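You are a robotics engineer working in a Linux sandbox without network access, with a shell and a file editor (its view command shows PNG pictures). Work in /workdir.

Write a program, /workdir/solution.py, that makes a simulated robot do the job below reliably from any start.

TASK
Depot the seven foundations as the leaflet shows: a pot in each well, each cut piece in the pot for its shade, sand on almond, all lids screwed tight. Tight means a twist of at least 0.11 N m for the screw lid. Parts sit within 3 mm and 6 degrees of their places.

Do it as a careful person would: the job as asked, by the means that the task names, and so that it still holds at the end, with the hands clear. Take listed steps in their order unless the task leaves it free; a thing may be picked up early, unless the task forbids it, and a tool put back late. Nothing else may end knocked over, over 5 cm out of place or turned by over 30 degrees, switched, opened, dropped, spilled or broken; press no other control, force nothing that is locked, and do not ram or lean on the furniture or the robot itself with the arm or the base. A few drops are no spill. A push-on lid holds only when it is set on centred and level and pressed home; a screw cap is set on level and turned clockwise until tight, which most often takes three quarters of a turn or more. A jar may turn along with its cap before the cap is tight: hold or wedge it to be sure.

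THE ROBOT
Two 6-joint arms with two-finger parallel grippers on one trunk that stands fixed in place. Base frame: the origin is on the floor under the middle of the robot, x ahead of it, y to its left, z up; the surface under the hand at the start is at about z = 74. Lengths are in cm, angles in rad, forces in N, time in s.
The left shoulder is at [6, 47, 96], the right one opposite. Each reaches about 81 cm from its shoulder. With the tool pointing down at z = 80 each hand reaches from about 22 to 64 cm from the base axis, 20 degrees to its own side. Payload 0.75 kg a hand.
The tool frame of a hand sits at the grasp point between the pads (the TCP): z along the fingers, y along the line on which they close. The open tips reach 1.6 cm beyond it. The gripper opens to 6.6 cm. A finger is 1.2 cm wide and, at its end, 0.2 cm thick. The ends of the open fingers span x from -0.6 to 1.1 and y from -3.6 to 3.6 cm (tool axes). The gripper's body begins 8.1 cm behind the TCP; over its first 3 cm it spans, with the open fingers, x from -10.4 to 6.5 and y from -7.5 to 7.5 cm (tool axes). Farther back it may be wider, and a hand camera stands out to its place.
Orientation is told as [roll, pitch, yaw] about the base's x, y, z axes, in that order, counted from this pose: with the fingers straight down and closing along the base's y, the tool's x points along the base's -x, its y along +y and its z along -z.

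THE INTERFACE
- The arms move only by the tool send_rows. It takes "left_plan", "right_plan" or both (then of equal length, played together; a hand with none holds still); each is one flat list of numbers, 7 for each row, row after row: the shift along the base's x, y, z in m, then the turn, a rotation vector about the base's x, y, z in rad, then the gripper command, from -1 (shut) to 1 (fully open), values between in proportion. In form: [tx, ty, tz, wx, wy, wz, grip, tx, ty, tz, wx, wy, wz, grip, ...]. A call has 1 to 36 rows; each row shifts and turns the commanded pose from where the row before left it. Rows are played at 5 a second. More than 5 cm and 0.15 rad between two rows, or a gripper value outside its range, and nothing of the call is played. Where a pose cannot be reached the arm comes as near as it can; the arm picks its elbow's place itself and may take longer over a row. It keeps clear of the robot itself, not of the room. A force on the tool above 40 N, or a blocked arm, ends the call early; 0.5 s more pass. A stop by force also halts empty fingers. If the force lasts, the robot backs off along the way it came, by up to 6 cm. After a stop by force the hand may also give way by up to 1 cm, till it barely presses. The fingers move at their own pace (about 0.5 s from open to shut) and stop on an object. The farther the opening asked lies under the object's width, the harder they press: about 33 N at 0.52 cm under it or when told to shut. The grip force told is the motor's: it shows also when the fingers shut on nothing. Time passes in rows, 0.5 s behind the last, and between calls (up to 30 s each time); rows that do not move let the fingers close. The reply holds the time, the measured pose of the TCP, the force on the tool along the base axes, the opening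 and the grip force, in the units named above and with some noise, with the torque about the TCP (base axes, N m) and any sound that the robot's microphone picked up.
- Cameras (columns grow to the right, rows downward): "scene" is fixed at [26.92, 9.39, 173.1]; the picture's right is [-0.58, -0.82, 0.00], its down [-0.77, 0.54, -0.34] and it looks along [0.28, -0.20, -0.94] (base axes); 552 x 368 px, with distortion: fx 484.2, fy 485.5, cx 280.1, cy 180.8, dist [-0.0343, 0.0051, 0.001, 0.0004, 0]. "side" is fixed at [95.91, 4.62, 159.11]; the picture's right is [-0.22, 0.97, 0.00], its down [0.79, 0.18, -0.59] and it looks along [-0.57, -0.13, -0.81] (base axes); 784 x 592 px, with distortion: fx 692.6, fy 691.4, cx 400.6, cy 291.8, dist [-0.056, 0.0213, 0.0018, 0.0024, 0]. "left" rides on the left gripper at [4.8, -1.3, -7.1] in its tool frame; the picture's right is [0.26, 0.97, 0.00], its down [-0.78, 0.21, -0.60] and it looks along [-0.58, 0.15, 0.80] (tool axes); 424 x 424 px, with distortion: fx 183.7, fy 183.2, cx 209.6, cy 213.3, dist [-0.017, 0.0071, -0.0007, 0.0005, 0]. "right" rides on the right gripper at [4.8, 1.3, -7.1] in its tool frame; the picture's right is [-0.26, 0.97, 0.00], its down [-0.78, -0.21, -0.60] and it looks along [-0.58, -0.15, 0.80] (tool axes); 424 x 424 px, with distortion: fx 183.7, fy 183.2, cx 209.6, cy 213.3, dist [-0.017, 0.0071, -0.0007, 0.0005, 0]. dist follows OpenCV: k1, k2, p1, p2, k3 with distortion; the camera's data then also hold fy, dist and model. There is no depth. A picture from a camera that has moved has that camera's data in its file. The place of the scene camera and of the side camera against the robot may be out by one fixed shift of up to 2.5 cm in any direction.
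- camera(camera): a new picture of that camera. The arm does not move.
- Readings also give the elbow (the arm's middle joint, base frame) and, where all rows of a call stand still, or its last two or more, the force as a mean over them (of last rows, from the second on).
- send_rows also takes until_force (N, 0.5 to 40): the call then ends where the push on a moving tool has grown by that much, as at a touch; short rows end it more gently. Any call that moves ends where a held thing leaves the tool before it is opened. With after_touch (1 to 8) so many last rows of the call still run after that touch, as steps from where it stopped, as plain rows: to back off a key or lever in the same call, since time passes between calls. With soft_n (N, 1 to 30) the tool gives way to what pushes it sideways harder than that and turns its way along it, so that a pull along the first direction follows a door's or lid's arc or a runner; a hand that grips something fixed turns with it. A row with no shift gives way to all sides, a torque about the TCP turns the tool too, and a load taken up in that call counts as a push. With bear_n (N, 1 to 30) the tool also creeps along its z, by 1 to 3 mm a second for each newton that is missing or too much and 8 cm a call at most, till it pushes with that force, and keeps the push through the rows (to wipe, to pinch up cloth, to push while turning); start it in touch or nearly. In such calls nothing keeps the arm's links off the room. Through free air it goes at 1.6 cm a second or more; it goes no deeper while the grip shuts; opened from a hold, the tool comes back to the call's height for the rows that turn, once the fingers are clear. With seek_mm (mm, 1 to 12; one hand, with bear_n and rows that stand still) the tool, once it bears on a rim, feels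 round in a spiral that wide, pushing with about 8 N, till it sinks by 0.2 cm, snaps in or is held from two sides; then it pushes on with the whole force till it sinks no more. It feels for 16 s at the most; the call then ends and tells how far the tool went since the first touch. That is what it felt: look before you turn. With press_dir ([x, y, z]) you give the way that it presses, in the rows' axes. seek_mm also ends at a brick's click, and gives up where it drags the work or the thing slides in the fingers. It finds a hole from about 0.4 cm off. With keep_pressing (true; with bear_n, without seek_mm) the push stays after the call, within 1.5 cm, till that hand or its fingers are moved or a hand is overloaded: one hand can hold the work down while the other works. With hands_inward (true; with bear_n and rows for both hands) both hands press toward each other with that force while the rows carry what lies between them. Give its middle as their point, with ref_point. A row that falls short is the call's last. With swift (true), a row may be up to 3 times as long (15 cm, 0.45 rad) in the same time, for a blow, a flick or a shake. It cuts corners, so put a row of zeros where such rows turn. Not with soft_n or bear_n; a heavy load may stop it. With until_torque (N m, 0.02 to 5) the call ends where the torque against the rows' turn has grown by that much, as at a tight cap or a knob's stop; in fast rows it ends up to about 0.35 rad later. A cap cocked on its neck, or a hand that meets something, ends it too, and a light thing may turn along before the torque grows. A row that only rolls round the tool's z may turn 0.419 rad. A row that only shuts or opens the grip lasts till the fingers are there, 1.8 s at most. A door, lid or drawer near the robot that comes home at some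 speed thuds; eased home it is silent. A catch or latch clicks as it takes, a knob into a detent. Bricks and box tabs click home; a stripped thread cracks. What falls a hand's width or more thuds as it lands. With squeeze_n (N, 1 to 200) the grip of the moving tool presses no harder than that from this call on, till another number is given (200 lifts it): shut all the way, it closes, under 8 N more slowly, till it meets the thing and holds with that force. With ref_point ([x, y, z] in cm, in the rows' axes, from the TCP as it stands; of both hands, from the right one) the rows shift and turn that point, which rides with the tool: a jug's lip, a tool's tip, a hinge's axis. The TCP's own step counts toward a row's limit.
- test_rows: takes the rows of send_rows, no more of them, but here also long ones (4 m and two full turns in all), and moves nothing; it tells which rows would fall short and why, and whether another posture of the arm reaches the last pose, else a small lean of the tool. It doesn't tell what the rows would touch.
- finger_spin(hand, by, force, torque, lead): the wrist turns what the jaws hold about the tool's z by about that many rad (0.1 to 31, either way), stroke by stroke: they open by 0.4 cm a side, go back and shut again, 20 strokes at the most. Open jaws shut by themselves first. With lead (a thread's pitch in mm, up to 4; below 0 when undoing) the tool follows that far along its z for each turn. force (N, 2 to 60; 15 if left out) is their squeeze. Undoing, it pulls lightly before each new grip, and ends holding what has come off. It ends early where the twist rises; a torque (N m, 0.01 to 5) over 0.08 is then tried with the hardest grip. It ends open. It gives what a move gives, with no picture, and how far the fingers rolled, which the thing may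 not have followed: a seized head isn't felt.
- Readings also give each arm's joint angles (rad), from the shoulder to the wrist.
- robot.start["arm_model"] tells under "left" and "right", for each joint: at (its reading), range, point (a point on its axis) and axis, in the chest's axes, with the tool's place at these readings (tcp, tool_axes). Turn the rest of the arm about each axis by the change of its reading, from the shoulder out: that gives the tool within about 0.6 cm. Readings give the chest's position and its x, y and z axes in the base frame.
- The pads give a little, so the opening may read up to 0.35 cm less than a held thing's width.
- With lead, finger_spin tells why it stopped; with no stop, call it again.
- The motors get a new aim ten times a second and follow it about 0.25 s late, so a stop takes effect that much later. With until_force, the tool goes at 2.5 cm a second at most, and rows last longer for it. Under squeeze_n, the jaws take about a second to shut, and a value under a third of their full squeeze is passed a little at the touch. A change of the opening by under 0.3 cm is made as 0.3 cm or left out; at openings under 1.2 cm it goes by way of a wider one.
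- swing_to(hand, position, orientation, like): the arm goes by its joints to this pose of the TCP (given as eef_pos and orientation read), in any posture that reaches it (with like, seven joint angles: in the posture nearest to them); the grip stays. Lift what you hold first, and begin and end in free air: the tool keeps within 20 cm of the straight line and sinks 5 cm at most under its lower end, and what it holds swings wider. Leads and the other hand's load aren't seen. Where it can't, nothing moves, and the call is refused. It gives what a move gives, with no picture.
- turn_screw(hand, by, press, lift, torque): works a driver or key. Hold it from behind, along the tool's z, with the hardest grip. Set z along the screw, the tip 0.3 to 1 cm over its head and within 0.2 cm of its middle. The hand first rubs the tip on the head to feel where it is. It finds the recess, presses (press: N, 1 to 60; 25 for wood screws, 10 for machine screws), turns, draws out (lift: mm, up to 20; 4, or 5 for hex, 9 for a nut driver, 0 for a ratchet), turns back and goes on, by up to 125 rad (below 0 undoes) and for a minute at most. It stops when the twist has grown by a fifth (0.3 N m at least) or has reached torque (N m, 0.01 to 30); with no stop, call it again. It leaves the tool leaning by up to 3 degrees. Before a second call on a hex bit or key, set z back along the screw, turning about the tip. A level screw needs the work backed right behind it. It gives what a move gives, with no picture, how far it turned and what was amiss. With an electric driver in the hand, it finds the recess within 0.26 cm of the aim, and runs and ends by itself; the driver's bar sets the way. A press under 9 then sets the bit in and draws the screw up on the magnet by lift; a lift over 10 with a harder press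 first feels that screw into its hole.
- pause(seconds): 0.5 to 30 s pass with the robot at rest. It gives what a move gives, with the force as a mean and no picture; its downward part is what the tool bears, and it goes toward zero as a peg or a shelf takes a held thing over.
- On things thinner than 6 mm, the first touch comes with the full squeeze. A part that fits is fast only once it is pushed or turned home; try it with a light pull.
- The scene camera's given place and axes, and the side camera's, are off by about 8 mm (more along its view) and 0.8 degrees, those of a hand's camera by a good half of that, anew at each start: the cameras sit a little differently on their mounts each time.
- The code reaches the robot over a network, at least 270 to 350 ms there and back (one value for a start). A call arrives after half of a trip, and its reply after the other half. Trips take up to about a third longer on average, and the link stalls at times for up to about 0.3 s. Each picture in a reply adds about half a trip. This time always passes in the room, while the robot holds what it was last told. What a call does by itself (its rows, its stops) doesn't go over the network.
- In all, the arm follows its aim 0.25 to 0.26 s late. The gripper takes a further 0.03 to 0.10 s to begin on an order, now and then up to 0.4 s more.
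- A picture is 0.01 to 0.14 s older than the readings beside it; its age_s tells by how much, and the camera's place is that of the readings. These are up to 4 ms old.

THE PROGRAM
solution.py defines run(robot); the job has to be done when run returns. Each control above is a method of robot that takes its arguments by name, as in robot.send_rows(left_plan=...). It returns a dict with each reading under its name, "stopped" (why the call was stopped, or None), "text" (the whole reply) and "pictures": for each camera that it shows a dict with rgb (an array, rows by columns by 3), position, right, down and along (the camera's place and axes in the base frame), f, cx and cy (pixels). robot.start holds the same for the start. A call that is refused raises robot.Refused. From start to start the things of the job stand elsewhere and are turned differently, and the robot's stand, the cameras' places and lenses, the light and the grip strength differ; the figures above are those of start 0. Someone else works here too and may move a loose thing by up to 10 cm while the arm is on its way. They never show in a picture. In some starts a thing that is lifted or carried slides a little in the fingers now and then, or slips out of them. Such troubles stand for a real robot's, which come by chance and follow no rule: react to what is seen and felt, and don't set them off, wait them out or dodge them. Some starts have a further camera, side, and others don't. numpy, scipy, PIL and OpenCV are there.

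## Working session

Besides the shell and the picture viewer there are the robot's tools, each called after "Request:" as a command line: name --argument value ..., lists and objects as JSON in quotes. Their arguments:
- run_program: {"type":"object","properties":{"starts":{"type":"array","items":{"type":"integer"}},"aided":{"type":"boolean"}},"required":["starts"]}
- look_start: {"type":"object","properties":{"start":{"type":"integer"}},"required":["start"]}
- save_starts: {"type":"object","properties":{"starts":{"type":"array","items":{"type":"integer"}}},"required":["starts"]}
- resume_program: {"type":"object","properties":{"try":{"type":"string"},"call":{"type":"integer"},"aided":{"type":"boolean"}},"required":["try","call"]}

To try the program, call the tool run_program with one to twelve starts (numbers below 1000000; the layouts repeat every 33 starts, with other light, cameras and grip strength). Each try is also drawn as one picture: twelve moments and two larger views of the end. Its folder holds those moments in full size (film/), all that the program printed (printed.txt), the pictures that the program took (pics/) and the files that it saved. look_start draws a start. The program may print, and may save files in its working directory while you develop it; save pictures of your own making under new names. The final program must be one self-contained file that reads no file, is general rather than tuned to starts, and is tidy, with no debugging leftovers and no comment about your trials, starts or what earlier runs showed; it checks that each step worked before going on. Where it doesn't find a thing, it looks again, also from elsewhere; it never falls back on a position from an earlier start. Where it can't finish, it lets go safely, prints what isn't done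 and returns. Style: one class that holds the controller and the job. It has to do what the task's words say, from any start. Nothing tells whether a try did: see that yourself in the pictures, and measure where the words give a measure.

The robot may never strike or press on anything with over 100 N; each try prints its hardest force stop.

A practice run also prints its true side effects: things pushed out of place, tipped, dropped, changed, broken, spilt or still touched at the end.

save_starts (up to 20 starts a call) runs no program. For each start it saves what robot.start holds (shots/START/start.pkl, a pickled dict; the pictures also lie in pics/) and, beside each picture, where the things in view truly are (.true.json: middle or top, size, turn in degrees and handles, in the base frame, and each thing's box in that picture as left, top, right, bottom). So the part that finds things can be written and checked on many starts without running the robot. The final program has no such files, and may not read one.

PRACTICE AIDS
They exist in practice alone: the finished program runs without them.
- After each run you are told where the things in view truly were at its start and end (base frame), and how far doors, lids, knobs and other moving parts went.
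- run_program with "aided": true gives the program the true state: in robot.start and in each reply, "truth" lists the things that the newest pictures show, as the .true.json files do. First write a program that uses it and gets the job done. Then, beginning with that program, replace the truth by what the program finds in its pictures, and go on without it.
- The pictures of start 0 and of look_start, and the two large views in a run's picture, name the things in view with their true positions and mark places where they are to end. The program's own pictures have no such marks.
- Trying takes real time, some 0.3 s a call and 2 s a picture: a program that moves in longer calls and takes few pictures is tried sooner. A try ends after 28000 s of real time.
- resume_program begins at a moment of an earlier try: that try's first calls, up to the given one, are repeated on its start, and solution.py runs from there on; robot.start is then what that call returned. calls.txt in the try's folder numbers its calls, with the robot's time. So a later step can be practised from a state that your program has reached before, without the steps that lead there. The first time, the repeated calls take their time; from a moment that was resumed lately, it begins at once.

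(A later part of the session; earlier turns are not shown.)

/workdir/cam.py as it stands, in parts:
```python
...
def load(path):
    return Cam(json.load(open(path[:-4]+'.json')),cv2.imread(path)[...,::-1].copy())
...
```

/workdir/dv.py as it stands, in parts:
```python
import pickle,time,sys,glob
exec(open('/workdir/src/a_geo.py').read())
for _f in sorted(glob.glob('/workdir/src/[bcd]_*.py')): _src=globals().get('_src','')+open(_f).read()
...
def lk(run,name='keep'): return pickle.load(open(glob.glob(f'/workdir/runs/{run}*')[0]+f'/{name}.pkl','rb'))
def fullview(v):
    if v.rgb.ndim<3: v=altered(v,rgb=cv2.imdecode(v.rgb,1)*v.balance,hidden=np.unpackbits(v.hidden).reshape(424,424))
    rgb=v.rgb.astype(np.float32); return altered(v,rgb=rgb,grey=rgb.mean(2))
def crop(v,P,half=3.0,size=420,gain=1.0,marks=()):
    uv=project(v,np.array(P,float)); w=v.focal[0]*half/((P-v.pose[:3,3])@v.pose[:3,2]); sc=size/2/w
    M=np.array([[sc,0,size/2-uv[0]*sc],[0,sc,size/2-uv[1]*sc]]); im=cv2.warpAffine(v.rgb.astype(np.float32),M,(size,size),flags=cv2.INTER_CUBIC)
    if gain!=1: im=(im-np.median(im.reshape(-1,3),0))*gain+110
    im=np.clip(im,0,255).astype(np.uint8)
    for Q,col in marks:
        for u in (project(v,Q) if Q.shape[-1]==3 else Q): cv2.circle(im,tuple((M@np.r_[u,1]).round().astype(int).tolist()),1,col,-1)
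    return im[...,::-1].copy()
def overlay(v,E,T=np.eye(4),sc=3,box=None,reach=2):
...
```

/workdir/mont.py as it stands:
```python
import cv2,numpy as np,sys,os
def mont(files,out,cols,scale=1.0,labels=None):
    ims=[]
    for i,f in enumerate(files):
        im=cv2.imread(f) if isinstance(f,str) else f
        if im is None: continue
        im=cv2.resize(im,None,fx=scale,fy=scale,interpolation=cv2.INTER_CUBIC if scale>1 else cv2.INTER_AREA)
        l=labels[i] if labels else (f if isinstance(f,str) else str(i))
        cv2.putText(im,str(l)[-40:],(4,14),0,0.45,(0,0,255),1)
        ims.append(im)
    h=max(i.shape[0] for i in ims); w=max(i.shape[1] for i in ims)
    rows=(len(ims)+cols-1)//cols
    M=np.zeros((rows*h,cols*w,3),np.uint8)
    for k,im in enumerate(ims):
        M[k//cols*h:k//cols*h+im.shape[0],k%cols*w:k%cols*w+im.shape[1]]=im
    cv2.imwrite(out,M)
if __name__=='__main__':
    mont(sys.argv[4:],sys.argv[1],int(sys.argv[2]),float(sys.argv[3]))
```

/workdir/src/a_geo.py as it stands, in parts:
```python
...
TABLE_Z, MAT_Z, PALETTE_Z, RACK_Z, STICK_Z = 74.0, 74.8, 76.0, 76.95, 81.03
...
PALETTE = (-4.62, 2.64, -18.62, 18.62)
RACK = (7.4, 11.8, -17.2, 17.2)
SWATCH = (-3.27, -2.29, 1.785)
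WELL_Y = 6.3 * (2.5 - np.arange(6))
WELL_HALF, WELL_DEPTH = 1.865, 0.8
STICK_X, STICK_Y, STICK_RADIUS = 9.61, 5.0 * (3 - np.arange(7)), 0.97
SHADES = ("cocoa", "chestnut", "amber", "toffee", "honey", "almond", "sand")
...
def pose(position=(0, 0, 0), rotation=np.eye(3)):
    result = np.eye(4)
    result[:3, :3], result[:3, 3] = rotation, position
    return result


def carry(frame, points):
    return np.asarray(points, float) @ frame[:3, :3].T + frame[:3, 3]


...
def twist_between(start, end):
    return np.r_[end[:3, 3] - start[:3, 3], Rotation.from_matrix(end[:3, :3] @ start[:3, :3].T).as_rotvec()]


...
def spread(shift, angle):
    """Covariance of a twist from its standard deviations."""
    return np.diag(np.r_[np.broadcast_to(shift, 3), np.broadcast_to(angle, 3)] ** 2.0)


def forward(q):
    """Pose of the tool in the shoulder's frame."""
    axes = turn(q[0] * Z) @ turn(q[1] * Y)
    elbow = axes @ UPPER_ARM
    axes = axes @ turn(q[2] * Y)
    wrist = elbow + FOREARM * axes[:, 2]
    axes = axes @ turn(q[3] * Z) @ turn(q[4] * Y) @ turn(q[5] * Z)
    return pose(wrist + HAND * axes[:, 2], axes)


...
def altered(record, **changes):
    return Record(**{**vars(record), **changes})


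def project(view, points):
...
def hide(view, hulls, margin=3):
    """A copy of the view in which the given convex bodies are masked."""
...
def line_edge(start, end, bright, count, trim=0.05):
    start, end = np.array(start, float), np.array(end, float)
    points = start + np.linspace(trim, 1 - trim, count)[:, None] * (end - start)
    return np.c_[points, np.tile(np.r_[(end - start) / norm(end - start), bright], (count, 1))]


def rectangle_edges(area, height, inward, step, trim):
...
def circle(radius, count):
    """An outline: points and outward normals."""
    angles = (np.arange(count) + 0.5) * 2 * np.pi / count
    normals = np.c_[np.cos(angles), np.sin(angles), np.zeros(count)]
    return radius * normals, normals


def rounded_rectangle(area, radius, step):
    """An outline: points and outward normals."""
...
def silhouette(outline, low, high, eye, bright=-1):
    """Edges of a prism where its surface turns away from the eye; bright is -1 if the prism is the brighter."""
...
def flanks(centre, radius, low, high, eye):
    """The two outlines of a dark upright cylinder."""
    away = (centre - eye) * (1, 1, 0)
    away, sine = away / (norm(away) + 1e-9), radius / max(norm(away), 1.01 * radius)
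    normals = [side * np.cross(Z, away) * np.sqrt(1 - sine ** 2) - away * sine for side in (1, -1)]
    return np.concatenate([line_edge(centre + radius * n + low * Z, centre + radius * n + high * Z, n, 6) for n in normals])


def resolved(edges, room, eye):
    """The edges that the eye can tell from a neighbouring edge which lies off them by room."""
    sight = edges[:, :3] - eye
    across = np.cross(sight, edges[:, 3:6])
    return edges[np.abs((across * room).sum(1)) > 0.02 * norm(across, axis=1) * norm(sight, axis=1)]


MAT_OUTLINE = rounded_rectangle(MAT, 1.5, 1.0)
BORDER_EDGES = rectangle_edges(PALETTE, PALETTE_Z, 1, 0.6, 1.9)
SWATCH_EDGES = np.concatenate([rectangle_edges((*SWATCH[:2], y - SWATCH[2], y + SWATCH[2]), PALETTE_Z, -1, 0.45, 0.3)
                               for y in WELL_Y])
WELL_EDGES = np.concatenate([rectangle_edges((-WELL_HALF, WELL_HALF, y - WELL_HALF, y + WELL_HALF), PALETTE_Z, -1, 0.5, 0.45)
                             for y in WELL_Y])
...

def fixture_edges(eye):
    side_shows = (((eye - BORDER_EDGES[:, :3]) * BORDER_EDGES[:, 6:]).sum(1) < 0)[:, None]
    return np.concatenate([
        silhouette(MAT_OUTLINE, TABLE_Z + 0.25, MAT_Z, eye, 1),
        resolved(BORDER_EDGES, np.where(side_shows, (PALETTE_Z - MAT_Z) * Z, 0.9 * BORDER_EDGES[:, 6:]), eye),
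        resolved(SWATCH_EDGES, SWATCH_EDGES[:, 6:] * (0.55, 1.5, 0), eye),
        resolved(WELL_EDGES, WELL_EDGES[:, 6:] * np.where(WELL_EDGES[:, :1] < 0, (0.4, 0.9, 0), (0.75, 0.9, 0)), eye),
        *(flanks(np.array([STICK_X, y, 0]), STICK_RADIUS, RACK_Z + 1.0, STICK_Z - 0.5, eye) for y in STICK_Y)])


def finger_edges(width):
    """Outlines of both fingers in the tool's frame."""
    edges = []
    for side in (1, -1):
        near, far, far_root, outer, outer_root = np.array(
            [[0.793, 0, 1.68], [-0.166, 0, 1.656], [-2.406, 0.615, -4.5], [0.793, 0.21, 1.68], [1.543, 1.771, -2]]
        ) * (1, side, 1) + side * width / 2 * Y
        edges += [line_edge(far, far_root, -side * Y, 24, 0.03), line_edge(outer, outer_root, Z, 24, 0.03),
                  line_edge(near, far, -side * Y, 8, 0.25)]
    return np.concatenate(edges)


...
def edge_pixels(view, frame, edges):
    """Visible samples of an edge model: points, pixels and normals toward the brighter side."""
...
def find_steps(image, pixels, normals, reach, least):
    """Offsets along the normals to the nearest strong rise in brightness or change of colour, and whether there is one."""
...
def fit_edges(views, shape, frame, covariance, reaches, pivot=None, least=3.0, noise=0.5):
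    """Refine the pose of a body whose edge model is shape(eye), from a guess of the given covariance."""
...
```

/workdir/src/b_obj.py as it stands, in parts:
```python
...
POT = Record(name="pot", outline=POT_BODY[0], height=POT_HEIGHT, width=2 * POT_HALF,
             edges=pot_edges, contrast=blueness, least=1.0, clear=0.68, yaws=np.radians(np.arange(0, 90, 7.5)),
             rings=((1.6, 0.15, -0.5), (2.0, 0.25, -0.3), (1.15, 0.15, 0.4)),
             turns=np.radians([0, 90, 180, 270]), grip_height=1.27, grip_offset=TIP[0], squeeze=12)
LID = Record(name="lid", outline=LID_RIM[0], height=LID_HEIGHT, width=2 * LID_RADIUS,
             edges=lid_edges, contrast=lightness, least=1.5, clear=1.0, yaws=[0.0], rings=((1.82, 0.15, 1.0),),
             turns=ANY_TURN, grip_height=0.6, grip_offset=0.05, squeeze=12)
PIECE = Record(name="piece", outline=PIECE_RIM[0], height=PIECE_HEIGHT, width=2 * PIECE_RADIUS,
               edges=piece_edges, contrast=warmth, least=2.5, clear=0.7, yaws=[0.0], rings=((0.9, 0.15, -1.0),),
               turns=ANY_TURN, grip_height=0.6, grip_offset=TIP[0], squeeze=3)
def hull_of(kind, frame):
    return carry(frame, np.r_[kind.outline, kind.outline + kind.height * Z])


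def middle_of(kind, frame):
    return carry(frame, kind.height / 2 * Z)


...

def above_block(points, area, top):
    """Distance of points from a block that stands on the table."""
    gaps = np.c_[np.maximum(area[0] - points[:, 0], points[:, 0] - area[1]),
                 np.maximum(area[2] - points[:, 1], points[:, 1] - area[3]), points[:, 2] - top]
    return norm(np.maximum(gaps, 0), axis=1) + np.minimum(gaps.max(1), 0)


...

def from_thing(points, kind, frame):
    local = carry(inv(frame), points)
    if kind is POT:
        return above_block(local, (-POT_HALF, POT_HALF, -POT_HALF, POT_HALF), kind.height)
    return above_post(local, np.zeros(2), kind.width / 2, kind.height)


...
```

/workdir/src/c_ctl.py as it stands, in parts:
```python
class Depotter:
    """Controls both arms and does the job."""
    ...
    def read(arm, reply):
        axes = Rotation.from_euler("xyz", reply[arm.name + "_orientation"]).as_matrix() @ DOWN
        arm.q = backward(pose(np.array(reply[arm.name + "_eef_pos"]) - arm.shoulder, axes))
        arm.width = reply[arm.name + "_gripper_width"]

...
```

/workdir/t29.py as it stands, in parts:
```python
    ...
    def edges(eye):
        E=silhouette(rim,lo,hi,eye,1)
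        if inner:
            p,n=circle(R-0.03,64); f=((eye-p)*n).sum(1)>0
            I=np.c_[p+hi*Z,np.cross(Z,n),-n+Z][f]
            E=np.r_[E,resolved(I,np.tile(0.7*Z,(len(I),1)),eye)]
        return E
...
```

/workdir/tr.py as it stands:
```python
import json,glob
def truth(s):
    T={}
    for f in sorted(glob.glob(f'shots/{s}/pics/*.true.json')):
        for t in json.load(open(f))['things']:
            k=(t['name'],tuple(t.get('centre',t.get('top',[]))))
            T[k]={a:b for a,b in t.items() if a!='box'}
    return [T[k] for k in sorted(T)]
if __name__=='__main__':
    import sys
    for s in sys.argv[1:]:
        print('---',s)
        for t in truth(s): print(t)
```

```bash
cd /workdir; for s in 34 40 51 55 76 87 94; do echo "### $s"; grep -n 'LOST\|STOP\|SOUND\|search\|Error' runs/020_start$s/out.txt | cut -c1-170 | head -14; done; grep -v '^      [0-9]' runs/020_start34/out.txt | sed -n '15,75p' | cut -c1-150
```

```text
### 34
106:LOST lid  [-9.32 -8.94 79.74] call 248
107:search lid right
### 40
145:      STOPPED stopped in row 3 (left hand): the force on the tool passed its limit at 48 N (the readings are from after the stop); the commanded pose is now the measu
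147:      STOPPED stopped in row 6 (left hand): the force on the tool passed its limit at 46 N (the readings are from after the stop); the commanded pose is now the measu
156:      STOPPED stopped in row 6 (left hand): the held thing left the tool; the commanded pose is now the measured one 0.0
### 51
31:LOST pot  [ 9.69 23.14 81.6 ] call 71
32:search pot left
87:LOST piece  [ 9.07  5.35 85.64] call 231
91:LOST piece held [ 9.29 -0.3  83.14] call 242
### 55
### 76
20:      STOPPED stopped in row 17 (right hand): the held thing left the tool; the commanded pose is now the measured one 1.54
21:LOST pot held [ -0.59 -15.03  81.46] call 42
22:search pot right
23:search pot right
24:search pot right
25:search pot right
26:search pot left
27:search pot left
28:search pot left
71:search pot left
204:LOST lid  [ 10.96 -21.93  79.52] call 529
205:search lid right
209:LOST lid  [ 11.15 -21.84  79.67] call 537
210:search lid right
### 87
87:LOST piece  [ 8.9   5.3  85.87] call 222
90:LOST piece  [ 9.73  0.72 86.42] call 232
93:LOST piece  [ 9.94 -4.56 86.33] call 242
### 94
81:LOST piece  [ 9.18  4.67 85.83] call 216
84:LOST piece  [ 9.53  0.07 85.72] call 222
110:LOST lid  [-16.57  -5.69  79.17] call 268
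111:search lid right
116:LOST lid  [-16.37  -5.57  78.87] call 280
117:search lid right
122:LOST lid  [-16.55  -5.72  78.9 ] call 292
123:search lid right
128:LOST lid  [-16.35  -5.65  78.96] call 304
129:search lid right
134:LOST lid  [-16.52  -5.75  78.8 ] call 316
135:search lid right
== checkpoint ready 35
pick pot right 0 [-16.5 -20.7  74.5] call 35
   sight 1.37 [ 0.06  0.08 -0.11] 114
   grip 3.58 11.0 [ 0.09 -0.    0.05]
   hold 1.1 [-0.01 -0.02 -0.01 -0.   -0.   -0.01] 58 [-0.02  0.07 -0.02]
   inserted [ 0.05 -0.04 -0.06 -0.   -0.   -0.  ]
   neck 0.67 64 [ 0.06 -0.  ]
pick pot right 0 [-11.9  -1.   74.8] call 51
   sight 1.72 [ 0.06  0.03 -0.02] 202
   grip 3.56 10.6 [ 0.03 -0.02 -0.01]
   hold 1.56 [-0.07 -0.02  0.02  0.   -0.01  0.  ] 119 [ 0.03  0.01 -0.01]
   inserted [-0.06 -0.11  0.02  0.   -0.   -0.  ]
   neck 0.66 63 [-0.04 -0.05]
pick pot right 6 [-14.7  11.9  74.8] call 68
   sight 1.42 [ 0.01  0.01 -0.08] 76
   grip 3.56 11.2 [-0.1  -0.2  -0.16]
   hold 1.37 [-0.07 -0.03 -0.02  0.01  0.    0.01] 0 [0. 0. 0.]
   inserted [ 0.09  0.03 -0.05  0.   -0.   -0.01]
   neck 0.61 59 [0.03 0.04]
pick pot left 24 [ 7.6 22.9 74.7] call 84
   sight 1.69 [ 0.05  0.05 -0.06] 40
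   grip 3.56 10.4 [ 0.09 -0.07 -0.06]
   hold 1.25 [-0.07  0.01 -0.06  0.    0.   -0.  ] 9 [-0.01  0.05  0.01]
   inserted [ 0.03 -0.08  0.07 -0.    0.   -0.  ]
   neck 0.48 46 [ 0.   -0.02]
pick pot left 9 [16.2 33.5 74. ] call 103
   sight 1.34 [ 0.09 -0.23 -0.06] 10
   grip 3.58 10.4 [-0.02  0.06  0.08]
   hold 1.4 [-0.09  0.03 -0.02  0.   -0.01 -0.01] 7 [ 0.16 -0.03  0.02]
   inserted [ 0.16  0.   -0.05 -0.   -0.   -0.  ]
   neck 0.7 67 [ 0.05 -0.03]
pick pot left 0 [-9.8 34.  74.1] call 120
   sight 1.46 [ 0.09 -0.01 -0.18] 42
   grip 3.56 11.2 [-0.05  0.04  0.03]
   hold 1.39 [-0.04  0.02 -0.01  0.02 -0.    0.  ] 29 [-0.01  0.06  0.02]
   inserted [ 0.08  0.03 -0.06 -0.   -0.01 -0.  ]
   neck 0.71 68 [0.02 0.01]
== checkpoint pots 138
pick piece left 15 [ 9.6 15.  81. ] call 138
   sight 0.82 [ 0.03 -0.04  0.03] 23
   grip 1.86 0.0 [-0.02  0.05 -0.35]
   hold 0.47 [ 0.    0.    0.01  0.    0.   -0.  ] 46 [-0.04  0.08  0.09]
   hold 0.55 [-0. -0. -0.  0.  0. -0.] 38 [-0.03  0.02  0.04]
   at [-0.02 -0.05 -0.62] call 154
   piece cocoa 0.72 [ 0.09 -0.1 ] pot [ 0.03 -0.02]
pick piece left 24 [ 9.6 10.  81. ] call 157
   sight 0.99 [ 0.02 -0.01  0.02] 30
   grip 1.72 4.8 [ 0.17 -0.07  0.19]
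   hold 0.24 [-0.01 -0.   -0.02  0.   -0.   -0.  ] 46 [-0.02  0.08  0.01]
   hold 1.06 [-0.05  0.01 -0.19 -0.   -0.01  0.  ] 41 [ 0.02  0.01 -0.02]
   at [-0.04  0.04  0.25] call 169
   piece chestnut 0.62 [ 0.06 -0.09] pot [ 0.07 -0.04]
pick piece left 33 [ 9.6  5.  81. ] call 172
   sight 1.01 [ 0.03 -0.01  0.04] 22
   grip 1.8 0.0 [-0.14  0.11 -0.22]
   hold 0.33 [-0.01  0.   -0.03 -0.   -0.    0.  ] 56 [ 0.1   0.11 -0.05]
   hold 0.49 [-0.02  0.   -0.05 -0.   -0.    0.  ] 67 [ 0.06 -0.01 -0.04]
   at [-0.03 -0.05 -0.22] call 183
   piece amber 0.62 [ 0.12 -0.17] pot [ 0.09 -0.07]
pick piece right 24 [ 9.6  0.  81. ] call 186
   sight 1.65 [0.08 0.08 0.09] 24
```

```bash
cd /workdir; cat > t21.py <<'E'
from dv import *
o=[]; L=[]
KD={'pot':POT,'lid':LID,'piece':PIECE}
sel=sys.argv[2].split(',') if len(sys.argv)>2 and sys.argv[2] else None
rng=[int(a) for a in sys.argv[3].split(':')] if len(sys.argv)>3 and sys.argv[3] else (0,1e9)
size=int(sys.argv[4]) if len(sys.argv)>4 else 260
for run in sys.argv[1].split(','):
  for label,v,kn,T,n in lk(run)['notes']:
    if not rng[0]<=n<=rng[1] or (sel and not all(s in (label,kn) for s in sel)): continue
    v=fullview(v); L.append(f'{run[-2:]} {label} {n}')
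    if T is None or len(sys.argv)>5: o.append(cv2.resize(np.clip(v.rgb,0,255).astype(np.uint8)[...,::-1],(size,size),interpolation=cv2.INTER_AREA)); continue
    k=KD[kn]; E=k.edges(carry(inv(T),v.pose[:3,3]))
    o.append(crop(v,middle_of(k,T),3.4 if kn!='piece' else 2.6,size,1.2,[(carry(T,E[::3,:3]),(255,0,0))]))
mont(o,'v/a.png',1600//size,labels=L)
E
python t21.py 020_start34,020_start51,020_start87,020_start94 sight,piece '' 228; for s in 34 51 87 94; do grep -A1 'pick piece' runs/020_start$s/out.txt | grep -v '^--' | paste - - | awk '{print $3,$4,$(NF-5),$(NF-4),$(NF-3),$(NF-2),$(NF-1),$NF}' | tr '\n' ';'; echo; done
```

```text
left 15 0.82 [ 0.03 -0.04 0.03] 23;left 24 0.99 [ 0.02 -0.01 0.02] 30;left 33 1.01 [ 0.03 -0.01 0.04] 22;right 24 sight 1.65 [0.08 0.08 0.09] 24;right 15 sight 1.57 [0.1 0.02 0.06] 29;right 9 sight 1.51 [0.04 0.05 0.01] 28;right 0 [ 0.05 -0.03 0. ] 59;
left 15 1.09 [ 0.07 -0.02 0.07] 60;left 24 1.16 [ 0.06 -0.01 0.07] 70;left 33 0.69 [0.01 0.01 0. ] 74;right 24 sight 1.02 [0.05 0.01 0.05] 21;right 18 sight 1.39 [0.07 0.06 0.08] 19;right 9 sight 1.49 [0.1 0.05 0.06] 21;right 3 sight 1.5 [0.09 0.05 0.03] 25;
left 36 0.89 [ 0.02 -0.01 0.03] 70;right 27 sight 0.92 [0.04 0.01 0.04] 38;right 18 0.24 [0.01 0.01 0. ] 13;right 12 sight 0.24 [0.03 0.05 0.02] 20;right 6 0.19 [-0.01 0.02 -0. ] 31;right 0 sight 1.57 [0.07 0.02 0.03] 55;right 0 sight 1.45 [0.08 0.05 0.02] 49;
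left 27 1.05 [ 0.04 -0.04 0.07] 35;left 36 [ 0.06 -0.03 0.1 ] 77;right 27 0.48 [-0.01 0.01 -0. ] 25;right 18 [ 0. -0.01 -0. ] 21;right 12 sight 0.96 [0.02 0. 0.02] 21;right 6 0.83 [ 0.03 -0.02 0.01] 23;right 0 sight 1.45 [0.02 0.05 0.01] 32;
```

View /workdir/v/a.png

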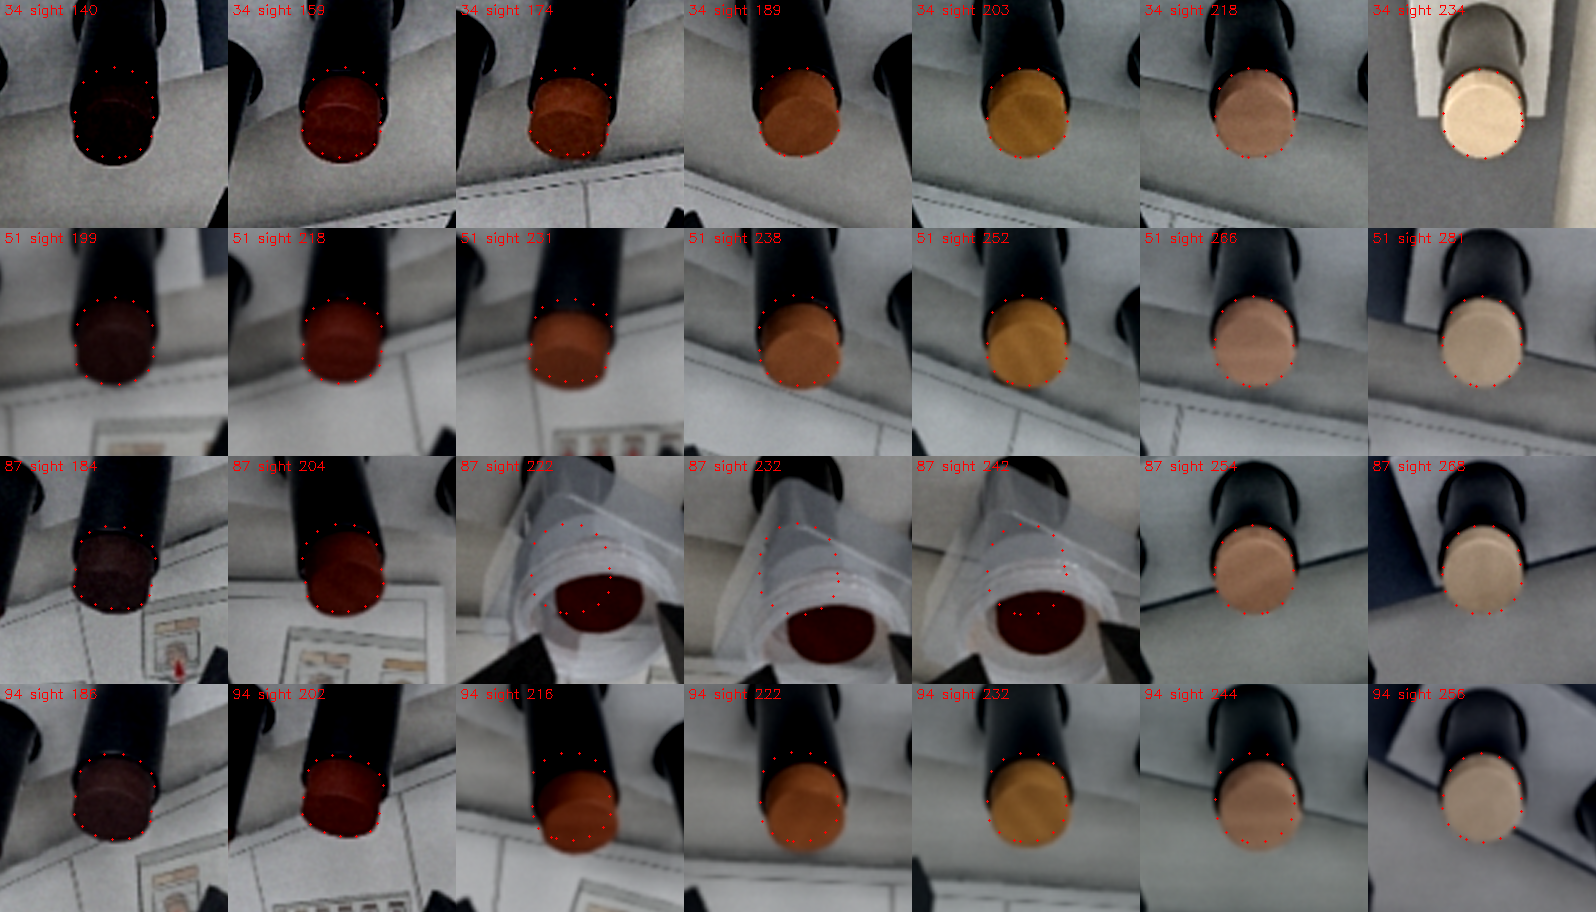

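```bash
cd /workdir; cat > t36.py <<'E'
from dv import *
o=[];L=[]
for run,ns in (('020_start34',(140,174,203,183)),('020_start94',(216,232)),('020_start51',(231,281))):
  for label,v,kn,T,n in lk(run)['notes']:
    if n in ns:
        v=fullview(v); E=fixture_edges(v.pose[:3,3]); o.append(cv2.resize(overlay(v,E,sc=2),(530,530),interpolation=cv2.INTER_AREA)); L.append(f'{run} {label} {n}')
mont(o[:6],'v/a.png',3,labels=L)
E
python t36.py
```

```text
(no output)
```

View /workdir/v/a.png

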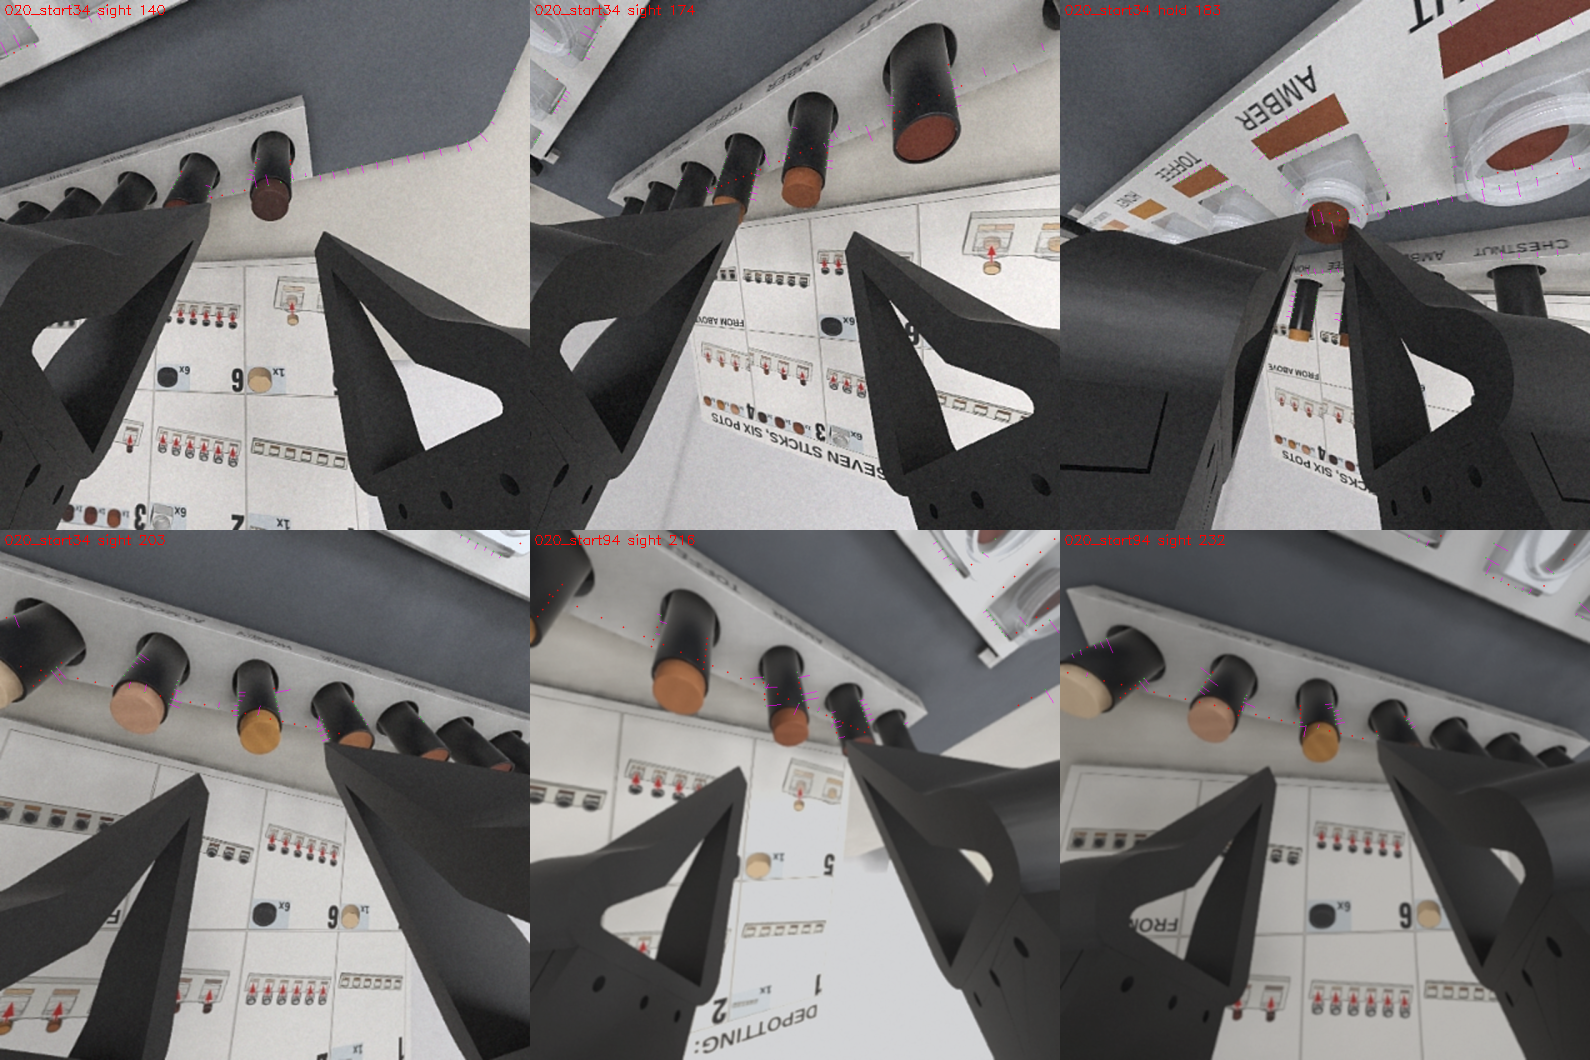

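```bash
cd /workdir; cat > t37.py <<'E'
from dv import *
np.set_printoptions(precision=3,suppress=True)
V=[]
for s in (34,40,51,55,76,87,94):
    for label,v,kn,T,n in lk(f'020_start{s}')['notes']:
        if label=='survey':
            v=fullview(v); f=fit_edges([v],lambda e:fixture_edges(e)[fixture_edges(e)[:,0]<12],np.eye(4),spread(.2,.01),(3,2,1.5),v.pose[:3,3])
            if f.matched>150: V.append((s,altered(v,pose=inv(f.pose)@v.pose)))
print(len(V)); pickle.dump(V,open('/tmp/V.pkl','wb'))
def refine(name,fn,p0,sel=None):
    p=np.array(p0,float)
    for reach in (3,2,1.5):
        A=[];b=[];S=[]
        for s,v in V:
            E=fn(p,v.pose[:3,3])
            if not len(E): continue
            pts,pix,nr,seen=edge_pixels(v,np.eye(4),E); off,ok=find_steps(v.grey,pix,nr,reach,4)
            J=[]
            for d in np.eye(len(p))*1e-3:
                E2=fn(p+d,v.pose[:3,3]); J.append(((project(v,E2[seen,:3])-pix)*nr).sum(1)/1e-3 if len(E2)==len(E) else np.zeros(len(pix)))
            A.append(np.array(J).T[ok]); b.append(off[ok]); S+= [s]*ok.sum()
        A=np.concatenate(A); b=np.concatenate(b); S=np.array(S); x=np.zeros(len(p))
        for _ in range(5):
            w=1/(1+((b-A@x)/.6)**2); x=np.linalg.solve(A.T@(A*w[:,None])+np.eye(len(p))*1,A.T@(w*b))
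        p=p+x
    per=[np.linalg.solve(A[S==s].T@(A*w[:,None])[S==s]+np.eye(len(p)),A[S==s].T@(w*(b-A@x))[S==s])[0] for s in np.unique(S)]
    print(name,p,'n',len(b),'rms',np.sqrt(np.median((b-A@x)**2)).round(2),'per start',np.array(per))
refine('near bottom x,z',lambda p,e: line_edge((p[0],-17,p[1]),(p[0],17,p[1]),X+Z,40) if e[0]<4 else [],(7.4,74.8))
refine('far top x,z',lambda p,e: line_edge((p[0],-17,p[1]),(p[0],17,p[1]),-X,40) if (12.85-e[0])/(e[2]-74.8)<.35 else [],(11.8,76.95))
for sg in (1,-1):
    refine('end top y',lambda p,e: line_edge((7.4,p[0],76.95),(11.8,p[0],76.95),-sg*Y,8) if sg*e[1]<17 else [],(sg*17.2,))
    refine('end bottom y',lambda p,e: line_edge((7.4,p[0],74.8),(11.8,p[0],74.8),-sg*Y+Z,8) if sg*e[1]>20 else [],(sg*17.2,))
def holes(p,e):
    P,N=circle(p[2],24); out=[]
    for y in STICK_Y:
        c=np.array([p[0],y+p[3],p[1]]); d=(e-np.array([9.6,y,0]))*(1,1,0); k=N@d>0.1*norm(d)
        out.append(np.c_[P+c,np.cross(Z,N),N][k])
    return np.concatenate(out)
refine('holes x,z,r,y',holes,(9.6,76.95,1.1,0))
refine('flanks x,r,y',lambda p,e: np.concatenate([flanks(np.array([p[0],y+p[2],0]),p[1],RACK_Z+1,STICK_Z-.5,e) for y in STICK_Y]),(9.6,.97,0))
E
python t37.py; python - <<'E'
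from dv import *
V=pickle.load(open('/tmp/V.pkl','rb')); o=[]
for s,v in V:
    if s in (34,76) and v.pose[0,3]>-12 and v.pose[2,3]<99:
        y=STICK_Y[np.argmin(abs(STICK_Y-v.pose[1,3]))]; o.append(crop(v,np.array([9.6,y,77.5]),5.5,520,1.0,[(circle(1.1,24)[0]+(9.6,y,76.95),(255,0,0)),(rectangle_edges(RACK,RACK_Z,1,.5,0.1)[:,:3],(0,255,0)),(rectangle_edges(RACK,MAT_Z,1,.5,0.1)[:,:3],(0,255,255))]))
mont(o[:3],'v/a.png',3)
E
```

```text
70
near bottom x,z [ 7.484 74.996] n 1731 rms 0.1 per start [ 0.025  0.024 -0.049  0.056 -0.029 -0.    -0.024]Traceback (most recent call last):
  File "/workdir/t37.py", line 29, in <module>
    refine('far top x,z',lambda p,e: line_edge((p[0],-17,p[1]),(p[0],17,p[1]),-X,40) if (12.85-e[0])/(e[2]-74.8)<.35 else [],(11.8,76.95))
    ~~~~~~^^^^^^^^^^^^^^^^^^^^^^^^^^^^^^^^^^^^^^^^^^^^^^^^^^^^^^^^^^^^^^^^^^^^^^^^^^^^^^^^^^^^^^^^^^^^^^^^^^^^^^^^^^^^^^^^^^^^^^^^^^^^^^^^
  File "/workdir/t37.py", line 22, in refine
    A=np.concatenate(A); b=np.concatenate(b); S=np.array(S); x=np.zeros(len(p))
ValueError: need at least one array to concatenate
```

View /workdir/v/a.png

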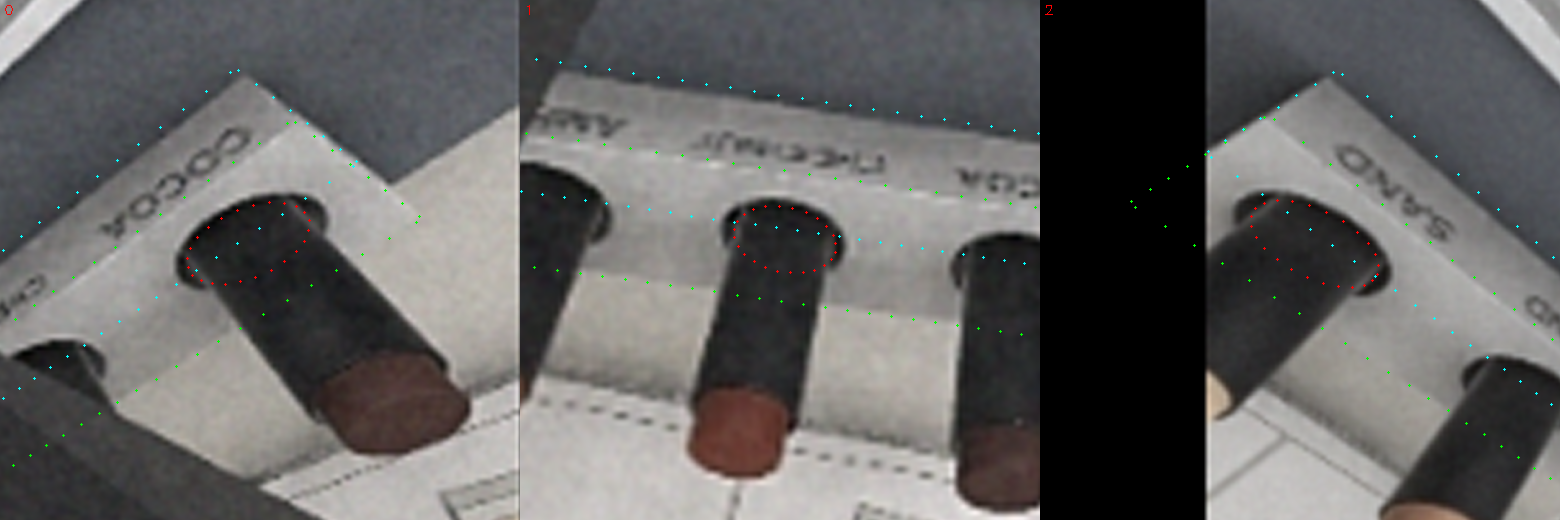

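```bash
cd /workdir; sed -i "/^refine('far top/d; s/(9.6,76.95,1.1,0)/(9.6,77.05,1.25,0)/; s/^    p=np.array(p0,float)/    p=np.array(p0,float)\n    if not any(len(fn(p,v.pose[:3,3])) for s,v in V): return/" t37.py; cat >> t37.py <<'E'
refine('near bottom x',lambda p,e: line_edge((p[0],-17,74.8),(p[0],17,74.8),X+Z,40) if e[0]<4 else [],(7.5,))
def tops(p,e):
    P,N=circle(p[2],24); out=[]
    for y in STICK_Y[:3]:
        c=np.array([p[0],y+p[3],p[1]]); d=(e-np.array([9.6,y,0]))*(1,1,0); k=N@d<-0.3*norm(d)
        out.append(np.c_[P+c,np.cross(Z,N),N][k])
    return np.concatenate(out)
refine('piece tops x,z,r,y',tops,(9.6,82.0,.9,0))
E
python t37.py
```

```text
70
near bottom x,z [ 7.484 74.996] n 1731 rms 0.1 per start [ 0.025  0.024 -0.049  0.056 -0.029 -0.    -0.024]
end top y [17.18] n 164 rms 0.09 per start [-0.015 -0.001 -0.005  0.004  0.015  0.005 -0.   ]
end bottom y [17.122] n 31 rms 0.1 per start [-0.011 -0.003  0.005  0.008]
end top y [-17.192] n 151 rms 0.1 per start [-0.007  0.01   0.006  0.008 -0.012 -0.002 -0.009]
end bottom y [-17.096] n 47 rms 0.08 per start [-0.004  0.002 -0.014 -0.005  0.007 -0.002  0.019]
holes x,z,r,y [ 9.595 76.964  1.312  0.   ] n 3117 rms 0.1 per start [ 0.006  0.008 -0.014  0.002 -0.017  0.006 -0.011]
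flanks x,r,y [ 9.613  0.977 -0.004] n 3259 rms 0.1 per start [ 0.002 -0.001 -0.006  0.003 -0.001 -0.002  0.001]
near bottom x [7.658] n 1697 rms 0.17 per start [ 0.018 -0.003 -0.015  0.031 -0.017  0.003 -0.01 ]
piece tops x,z,r,y [ 9.637 82.158  0.791 -0.033] n 1041 rms 0.2 per start [ 0.004  0.016 -0.039 -0.04  -0.008  0.002  0.057]
```

```bash
cd /workdir; python - <<'E'
p='/workdir/src/a_geo.py'; s=open(p).read()
s=s.replace("RACK = (7.4, 11.8, -17.2, 17.2)","RACK = (7.47, 11.8, -17.19, 17.19)")
s=s.replace("STICK_X, STICK_Y, STICK_RADIUS = 9.61, 5.0 * (3 - np.arange(7)), 0.97","STICK_X, STICK_Y, STICK_RADIUS, SOCKET_RADIUS = 9.6, 5.0 * (3 - np.arange(7)), 0.975, 1.31")
s=s.replace("BORDER_EDGES = rect","RACK_OUTLINE = rounded_rectangle(RACK, 0.02, 0.7)\nSOCKET_EDGES = np.concatenate([np.c_[points + (STICK_X, y, RACK_Z), np.cross(Z, normals), normals]\n                               for y in STICK_Y for points, normals in [circle(SOCKET_RADIUS, 18)]])\nBORDER_EDGES = rect")
a=s.index("def fixture_edges"); b=s.index("def finger_edges")
s=s[:a]+'''def facing(edges, eye):
    """How squarely the bright side of each level edge is turned toward the eye."""
    sight = (eye - edges[:, :3]) * (1, 1, 0)
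    return (sight * edges[:, 6:]).sum(1) / (norm(sight, axis=1) + 1e-9)


def clear_of_rack(edges, eye):
    """The edges that the rack does not hide."""
    slopes = (eye - edges[:, :3]) / (eye[2] - edges[:, 2:3])
    gaps = [above_block(edges[:, :3] + slopes * (height - edges[:, 2:3]), RACK, 99) for height in (RACK_Z - 1, RACK_Z)]
    return edges[np.min(gaps, 0) > 0.5]


def fixture_edges(eye):
    side_shows = facing(BORDER_EDGES, eye)[:, None] < 0
    rack = silhouette(RACK_OUTLINE, MAT_Z + 0.18, RACK_Z, eye)
    return np.concatenate([
        clear_of_rack(silhouette(MAT_OUTLINE, TABLE_Z + 0.25, MAT_Z, eye, 1), eye),
        resolved(BORDER_EDGES, np.where(side_shows, (PALETTE_Z - MAT_Z) * Z, 0.9 * BORDER_EDGES[:, 6:]), eye),
        resolved(SWATCH_EDGES, SWATCH_EDGES[:, 6:] * (0.55, 1.5, 0), eye),
        resolved(WELL_EDGES, WELL_EDGES[:, 6:] * np.where(WELL_EDGES[:, :1] < 0, (0.4, 0.9, 0), (0.75, 0.9, 0)), eye),
        rack[rack[:, 0] < RACK[1] - 1.5], SOCKET_EDGES[facing(SOCKET_EDGES, eye) > 0.1],
        *(flanks(np.array([STICK_X, y, 0]), STICK_RADIUS, RACK_Z + 1.0, STICK_Z - 0.5, eye) for y in STICK_Y)])


'''+s[b:]
open(p,'w').write(s)
# move above_block/above_post into the geometry part
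p2='/workdir/src/b_obj.py'; t=open(p2).read()
a=t.index("def above_block"); b=t.index("def from_thing"); blk=t[a:b]; t=t[:a]+t[b:]; open(p2,'w').write(t)
s=open(p).read(); s=s.replace("def forward(q):",blk+"def forward(q):"); open(p,'w').write(s)
E
cat > t38.py <<'E'
from dv import *
# re-register all noted views with a wide prior
out={}
for s in map(int,sys.argv[2:]):
    run=f'{sys.argv[1]}_start{s}'; K=lk(run); Lg=lk(run,'log'); st=pickle.loads(K['ckpt']['ready'][1]) if 0 else None
    import io
    class U(pickle.Unpickler):
        def persistent_load(s,n): return {'pot':POT,'lid':LID,'piece':PIECE}[n]
    D=U(io.BytesIO(K['ckpt']['ready'][1])).load(); arms={a.name:a for a in D['arms']}
    cams=[i+1 for i,l in enumerate(Lg) if l[0]=='camera' and l[1]['camera'] in arms]; rows=[]; k=0
    for label,v,kn,T,n in K['notes']:
        if label=='survey': n=cams[k]; k+=1
        name=Lg[n-1][1]['camera']; arm=arms[name]
        r=next(l[2] for l in Lg[:n][::-1] if l[0]=='send_rows'); Depotter.read(arm,r); v=fullview(v)
        hulls=[hull_of({'pot':POT,'lid':LID,'piece':PIECE}[kn],T)] if T is not None else []
        if n>K['ckpt']['ready'][0]+10: hulls+=[hull_of(POT,pose((0,y,75.2))) for y in WELL_Y]
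        tool=v.pose@inv(arm.mount)
        f=fit_edges([hide(v,hulls)],fixture_edges,np.eye(4),spread(.3,.015),(7,5,4,3,2,1.5,1.5),tool[:3,3])
        rows.append(Record(label=label,kind=kn,n=n,arm=name,q=arm.q,tool=inv(f.pose)@tool,used=tool,info=f.information,matched=f.matched,share=f.share,base=arm.base,held=label in('hold','over'),mount=arm.mount))
    out[s]=rows
    pickle.dump(rows,open(f'/tmp/reg{s}.pkl','wb'))
E
time (python t38.py 020 34 40 51 55 & python t38.py 020 76 87 94; wait)
cat > t39.py <<'E'
from dv import *
for s in map(int,sys.argv[1:]):
  for r in pickle.load(open(f'/tmp/reg{s}.pkl','rb')):
    if r.kind=='piece' and r.label in('sight',):
        print(s,r.arm[0],r.label,r.n,r.matched,round(r.share,2),(twist_between(r.used,r.tool)*[10,10,10,1e3,1e3,1e3]).round(1),(np.sqrt(np.diag(inv(r.info+1e-3*np.eye(6))))*[10,10,10,1e3,1e3,1e3]).round(1))
E
python t39.py 34 51 94
```

```text
34 l sight 140 82 0.87 [ 0.4  0.8  0.1 -3.1 13.7 -4.7] [0.5 0.3 0.3 2.3 4.5 1.1]
34 l sight 159 91 0.9 [ 1.  -0.4  1.   7.7 18.7 -2.8] [0.3 0.2 0.2 2.7 3.7 1.4]
34 l sight 174 96 0.89 [ 1.8 -0.2  0.5  3.4 30.9  0. ] [0.3 0.3 0.4 4.  3.9 1.7]
34 r sight 189 87 0.87 [ 1.8 -0.   0.9 -5.8 28.8  0.3] [0.3 0.2 0.2 2.  3.2 1. ]
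34 r sight 203 114 0.88 [ 1.5 -0.1  0.8 -0.7 28.  -1.3] [0.3 0.2 0.2 2.3 2.7 0.8]
34 r sight 218 95 0.85 [ 1.8  0.2  1.7 -8.2 26.4 -0.8] [0.3 0.3 0.2 2.9 2.9 1. ]
34 r sight 234 68 0.59 [-0.2 -0.9 -0.   3.8 -0.6 -0.5] [0.3 0.3 0.3 1.8 1.9 1.7]
51 l sight 199 118 0.8 [ 0.1 -0.9 -1.1 11.6  1.1  0.5] [0.5 0.2 0.2 1.5 4.7 0.7]
51 l sight 218 121 0.75 [ 0.8 -0.8  0.8 12.8 19.6  5.4] [0.4 0.2 0.2 2.1 4.3 0.6]
51 l sight 231 118 0.69 [ 1.3 -0.9 -0.3 14.6 25.6  6.8] [0.4 0.2 0.2 1.8 4.6 0.9]
51 r sight 238 82 0.84 [ 0.2 -0.7  1.2 -5.6 18.1 -1.1] [0.3 0.2 0.2 2.6 3.7 1.2]
51 r sight 252 73 0.8 [ 0.5 -0.7  0.7 -1.4 18.8 -1.1] [0.3 0.3 0.3 3.1 3.7 1.2]
51 r sight 266 84 0.81 [ 0.9 -0.   0.8 -5.4 21.  -1.9] [0.3 0.3 0.3 3.4 3.3 1.2]
51 r sight 281 58 0.81 [-1.  -0.9  0.5  7.   1.7  2.9] [0.8 0.5 0.6 4.3 6.8 1.7]
94 l sight 186 93 0.92 [ 0.7 -0.4  1.4 10.2 17.3  0.1] [0.4 0.3 0.5 4.3 4.8 2.1]
94 l sight 202 137 0.74 [ 0.8 -1.   1.5 16.  23.6  5.9] [0.4 0.2 0.2 1.9 4.  0.7]
94 r sight 216 96 0.83 [ 0.  -1.7 -0.3 -7.1 18.1 -6. ] [0.4 0.2 0.2 2.2 4.1 1.2]
94 r sight 222 110 0.84 [ 1.  -1.1 -0.7 -1.1 23.3 -2.7] [0.3 0.2 0.2 2.1 2.9 0.8]
94 r sight 232 101 0.8 [ 1.  -1.  -0.5  2.4 21.2  0. ] [0.3 0.3 0.3 2.8 3.7 0.9]
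94 r sight 244 73 0.77 [ 0.6 -0.6 -1.  -3.  20.3 -5.2] [0.4 0.4 0.4 4.6 4.3 1.5]
94 r sight 256 49 0.72 [-0.2  0.3 -0.8 -4.5  1.8 -0.2] [0.8 0.6 0.6 5.  7.2 2.4]
real	0m13.243s
user	0m24.162s
sys	0m0.351s
```

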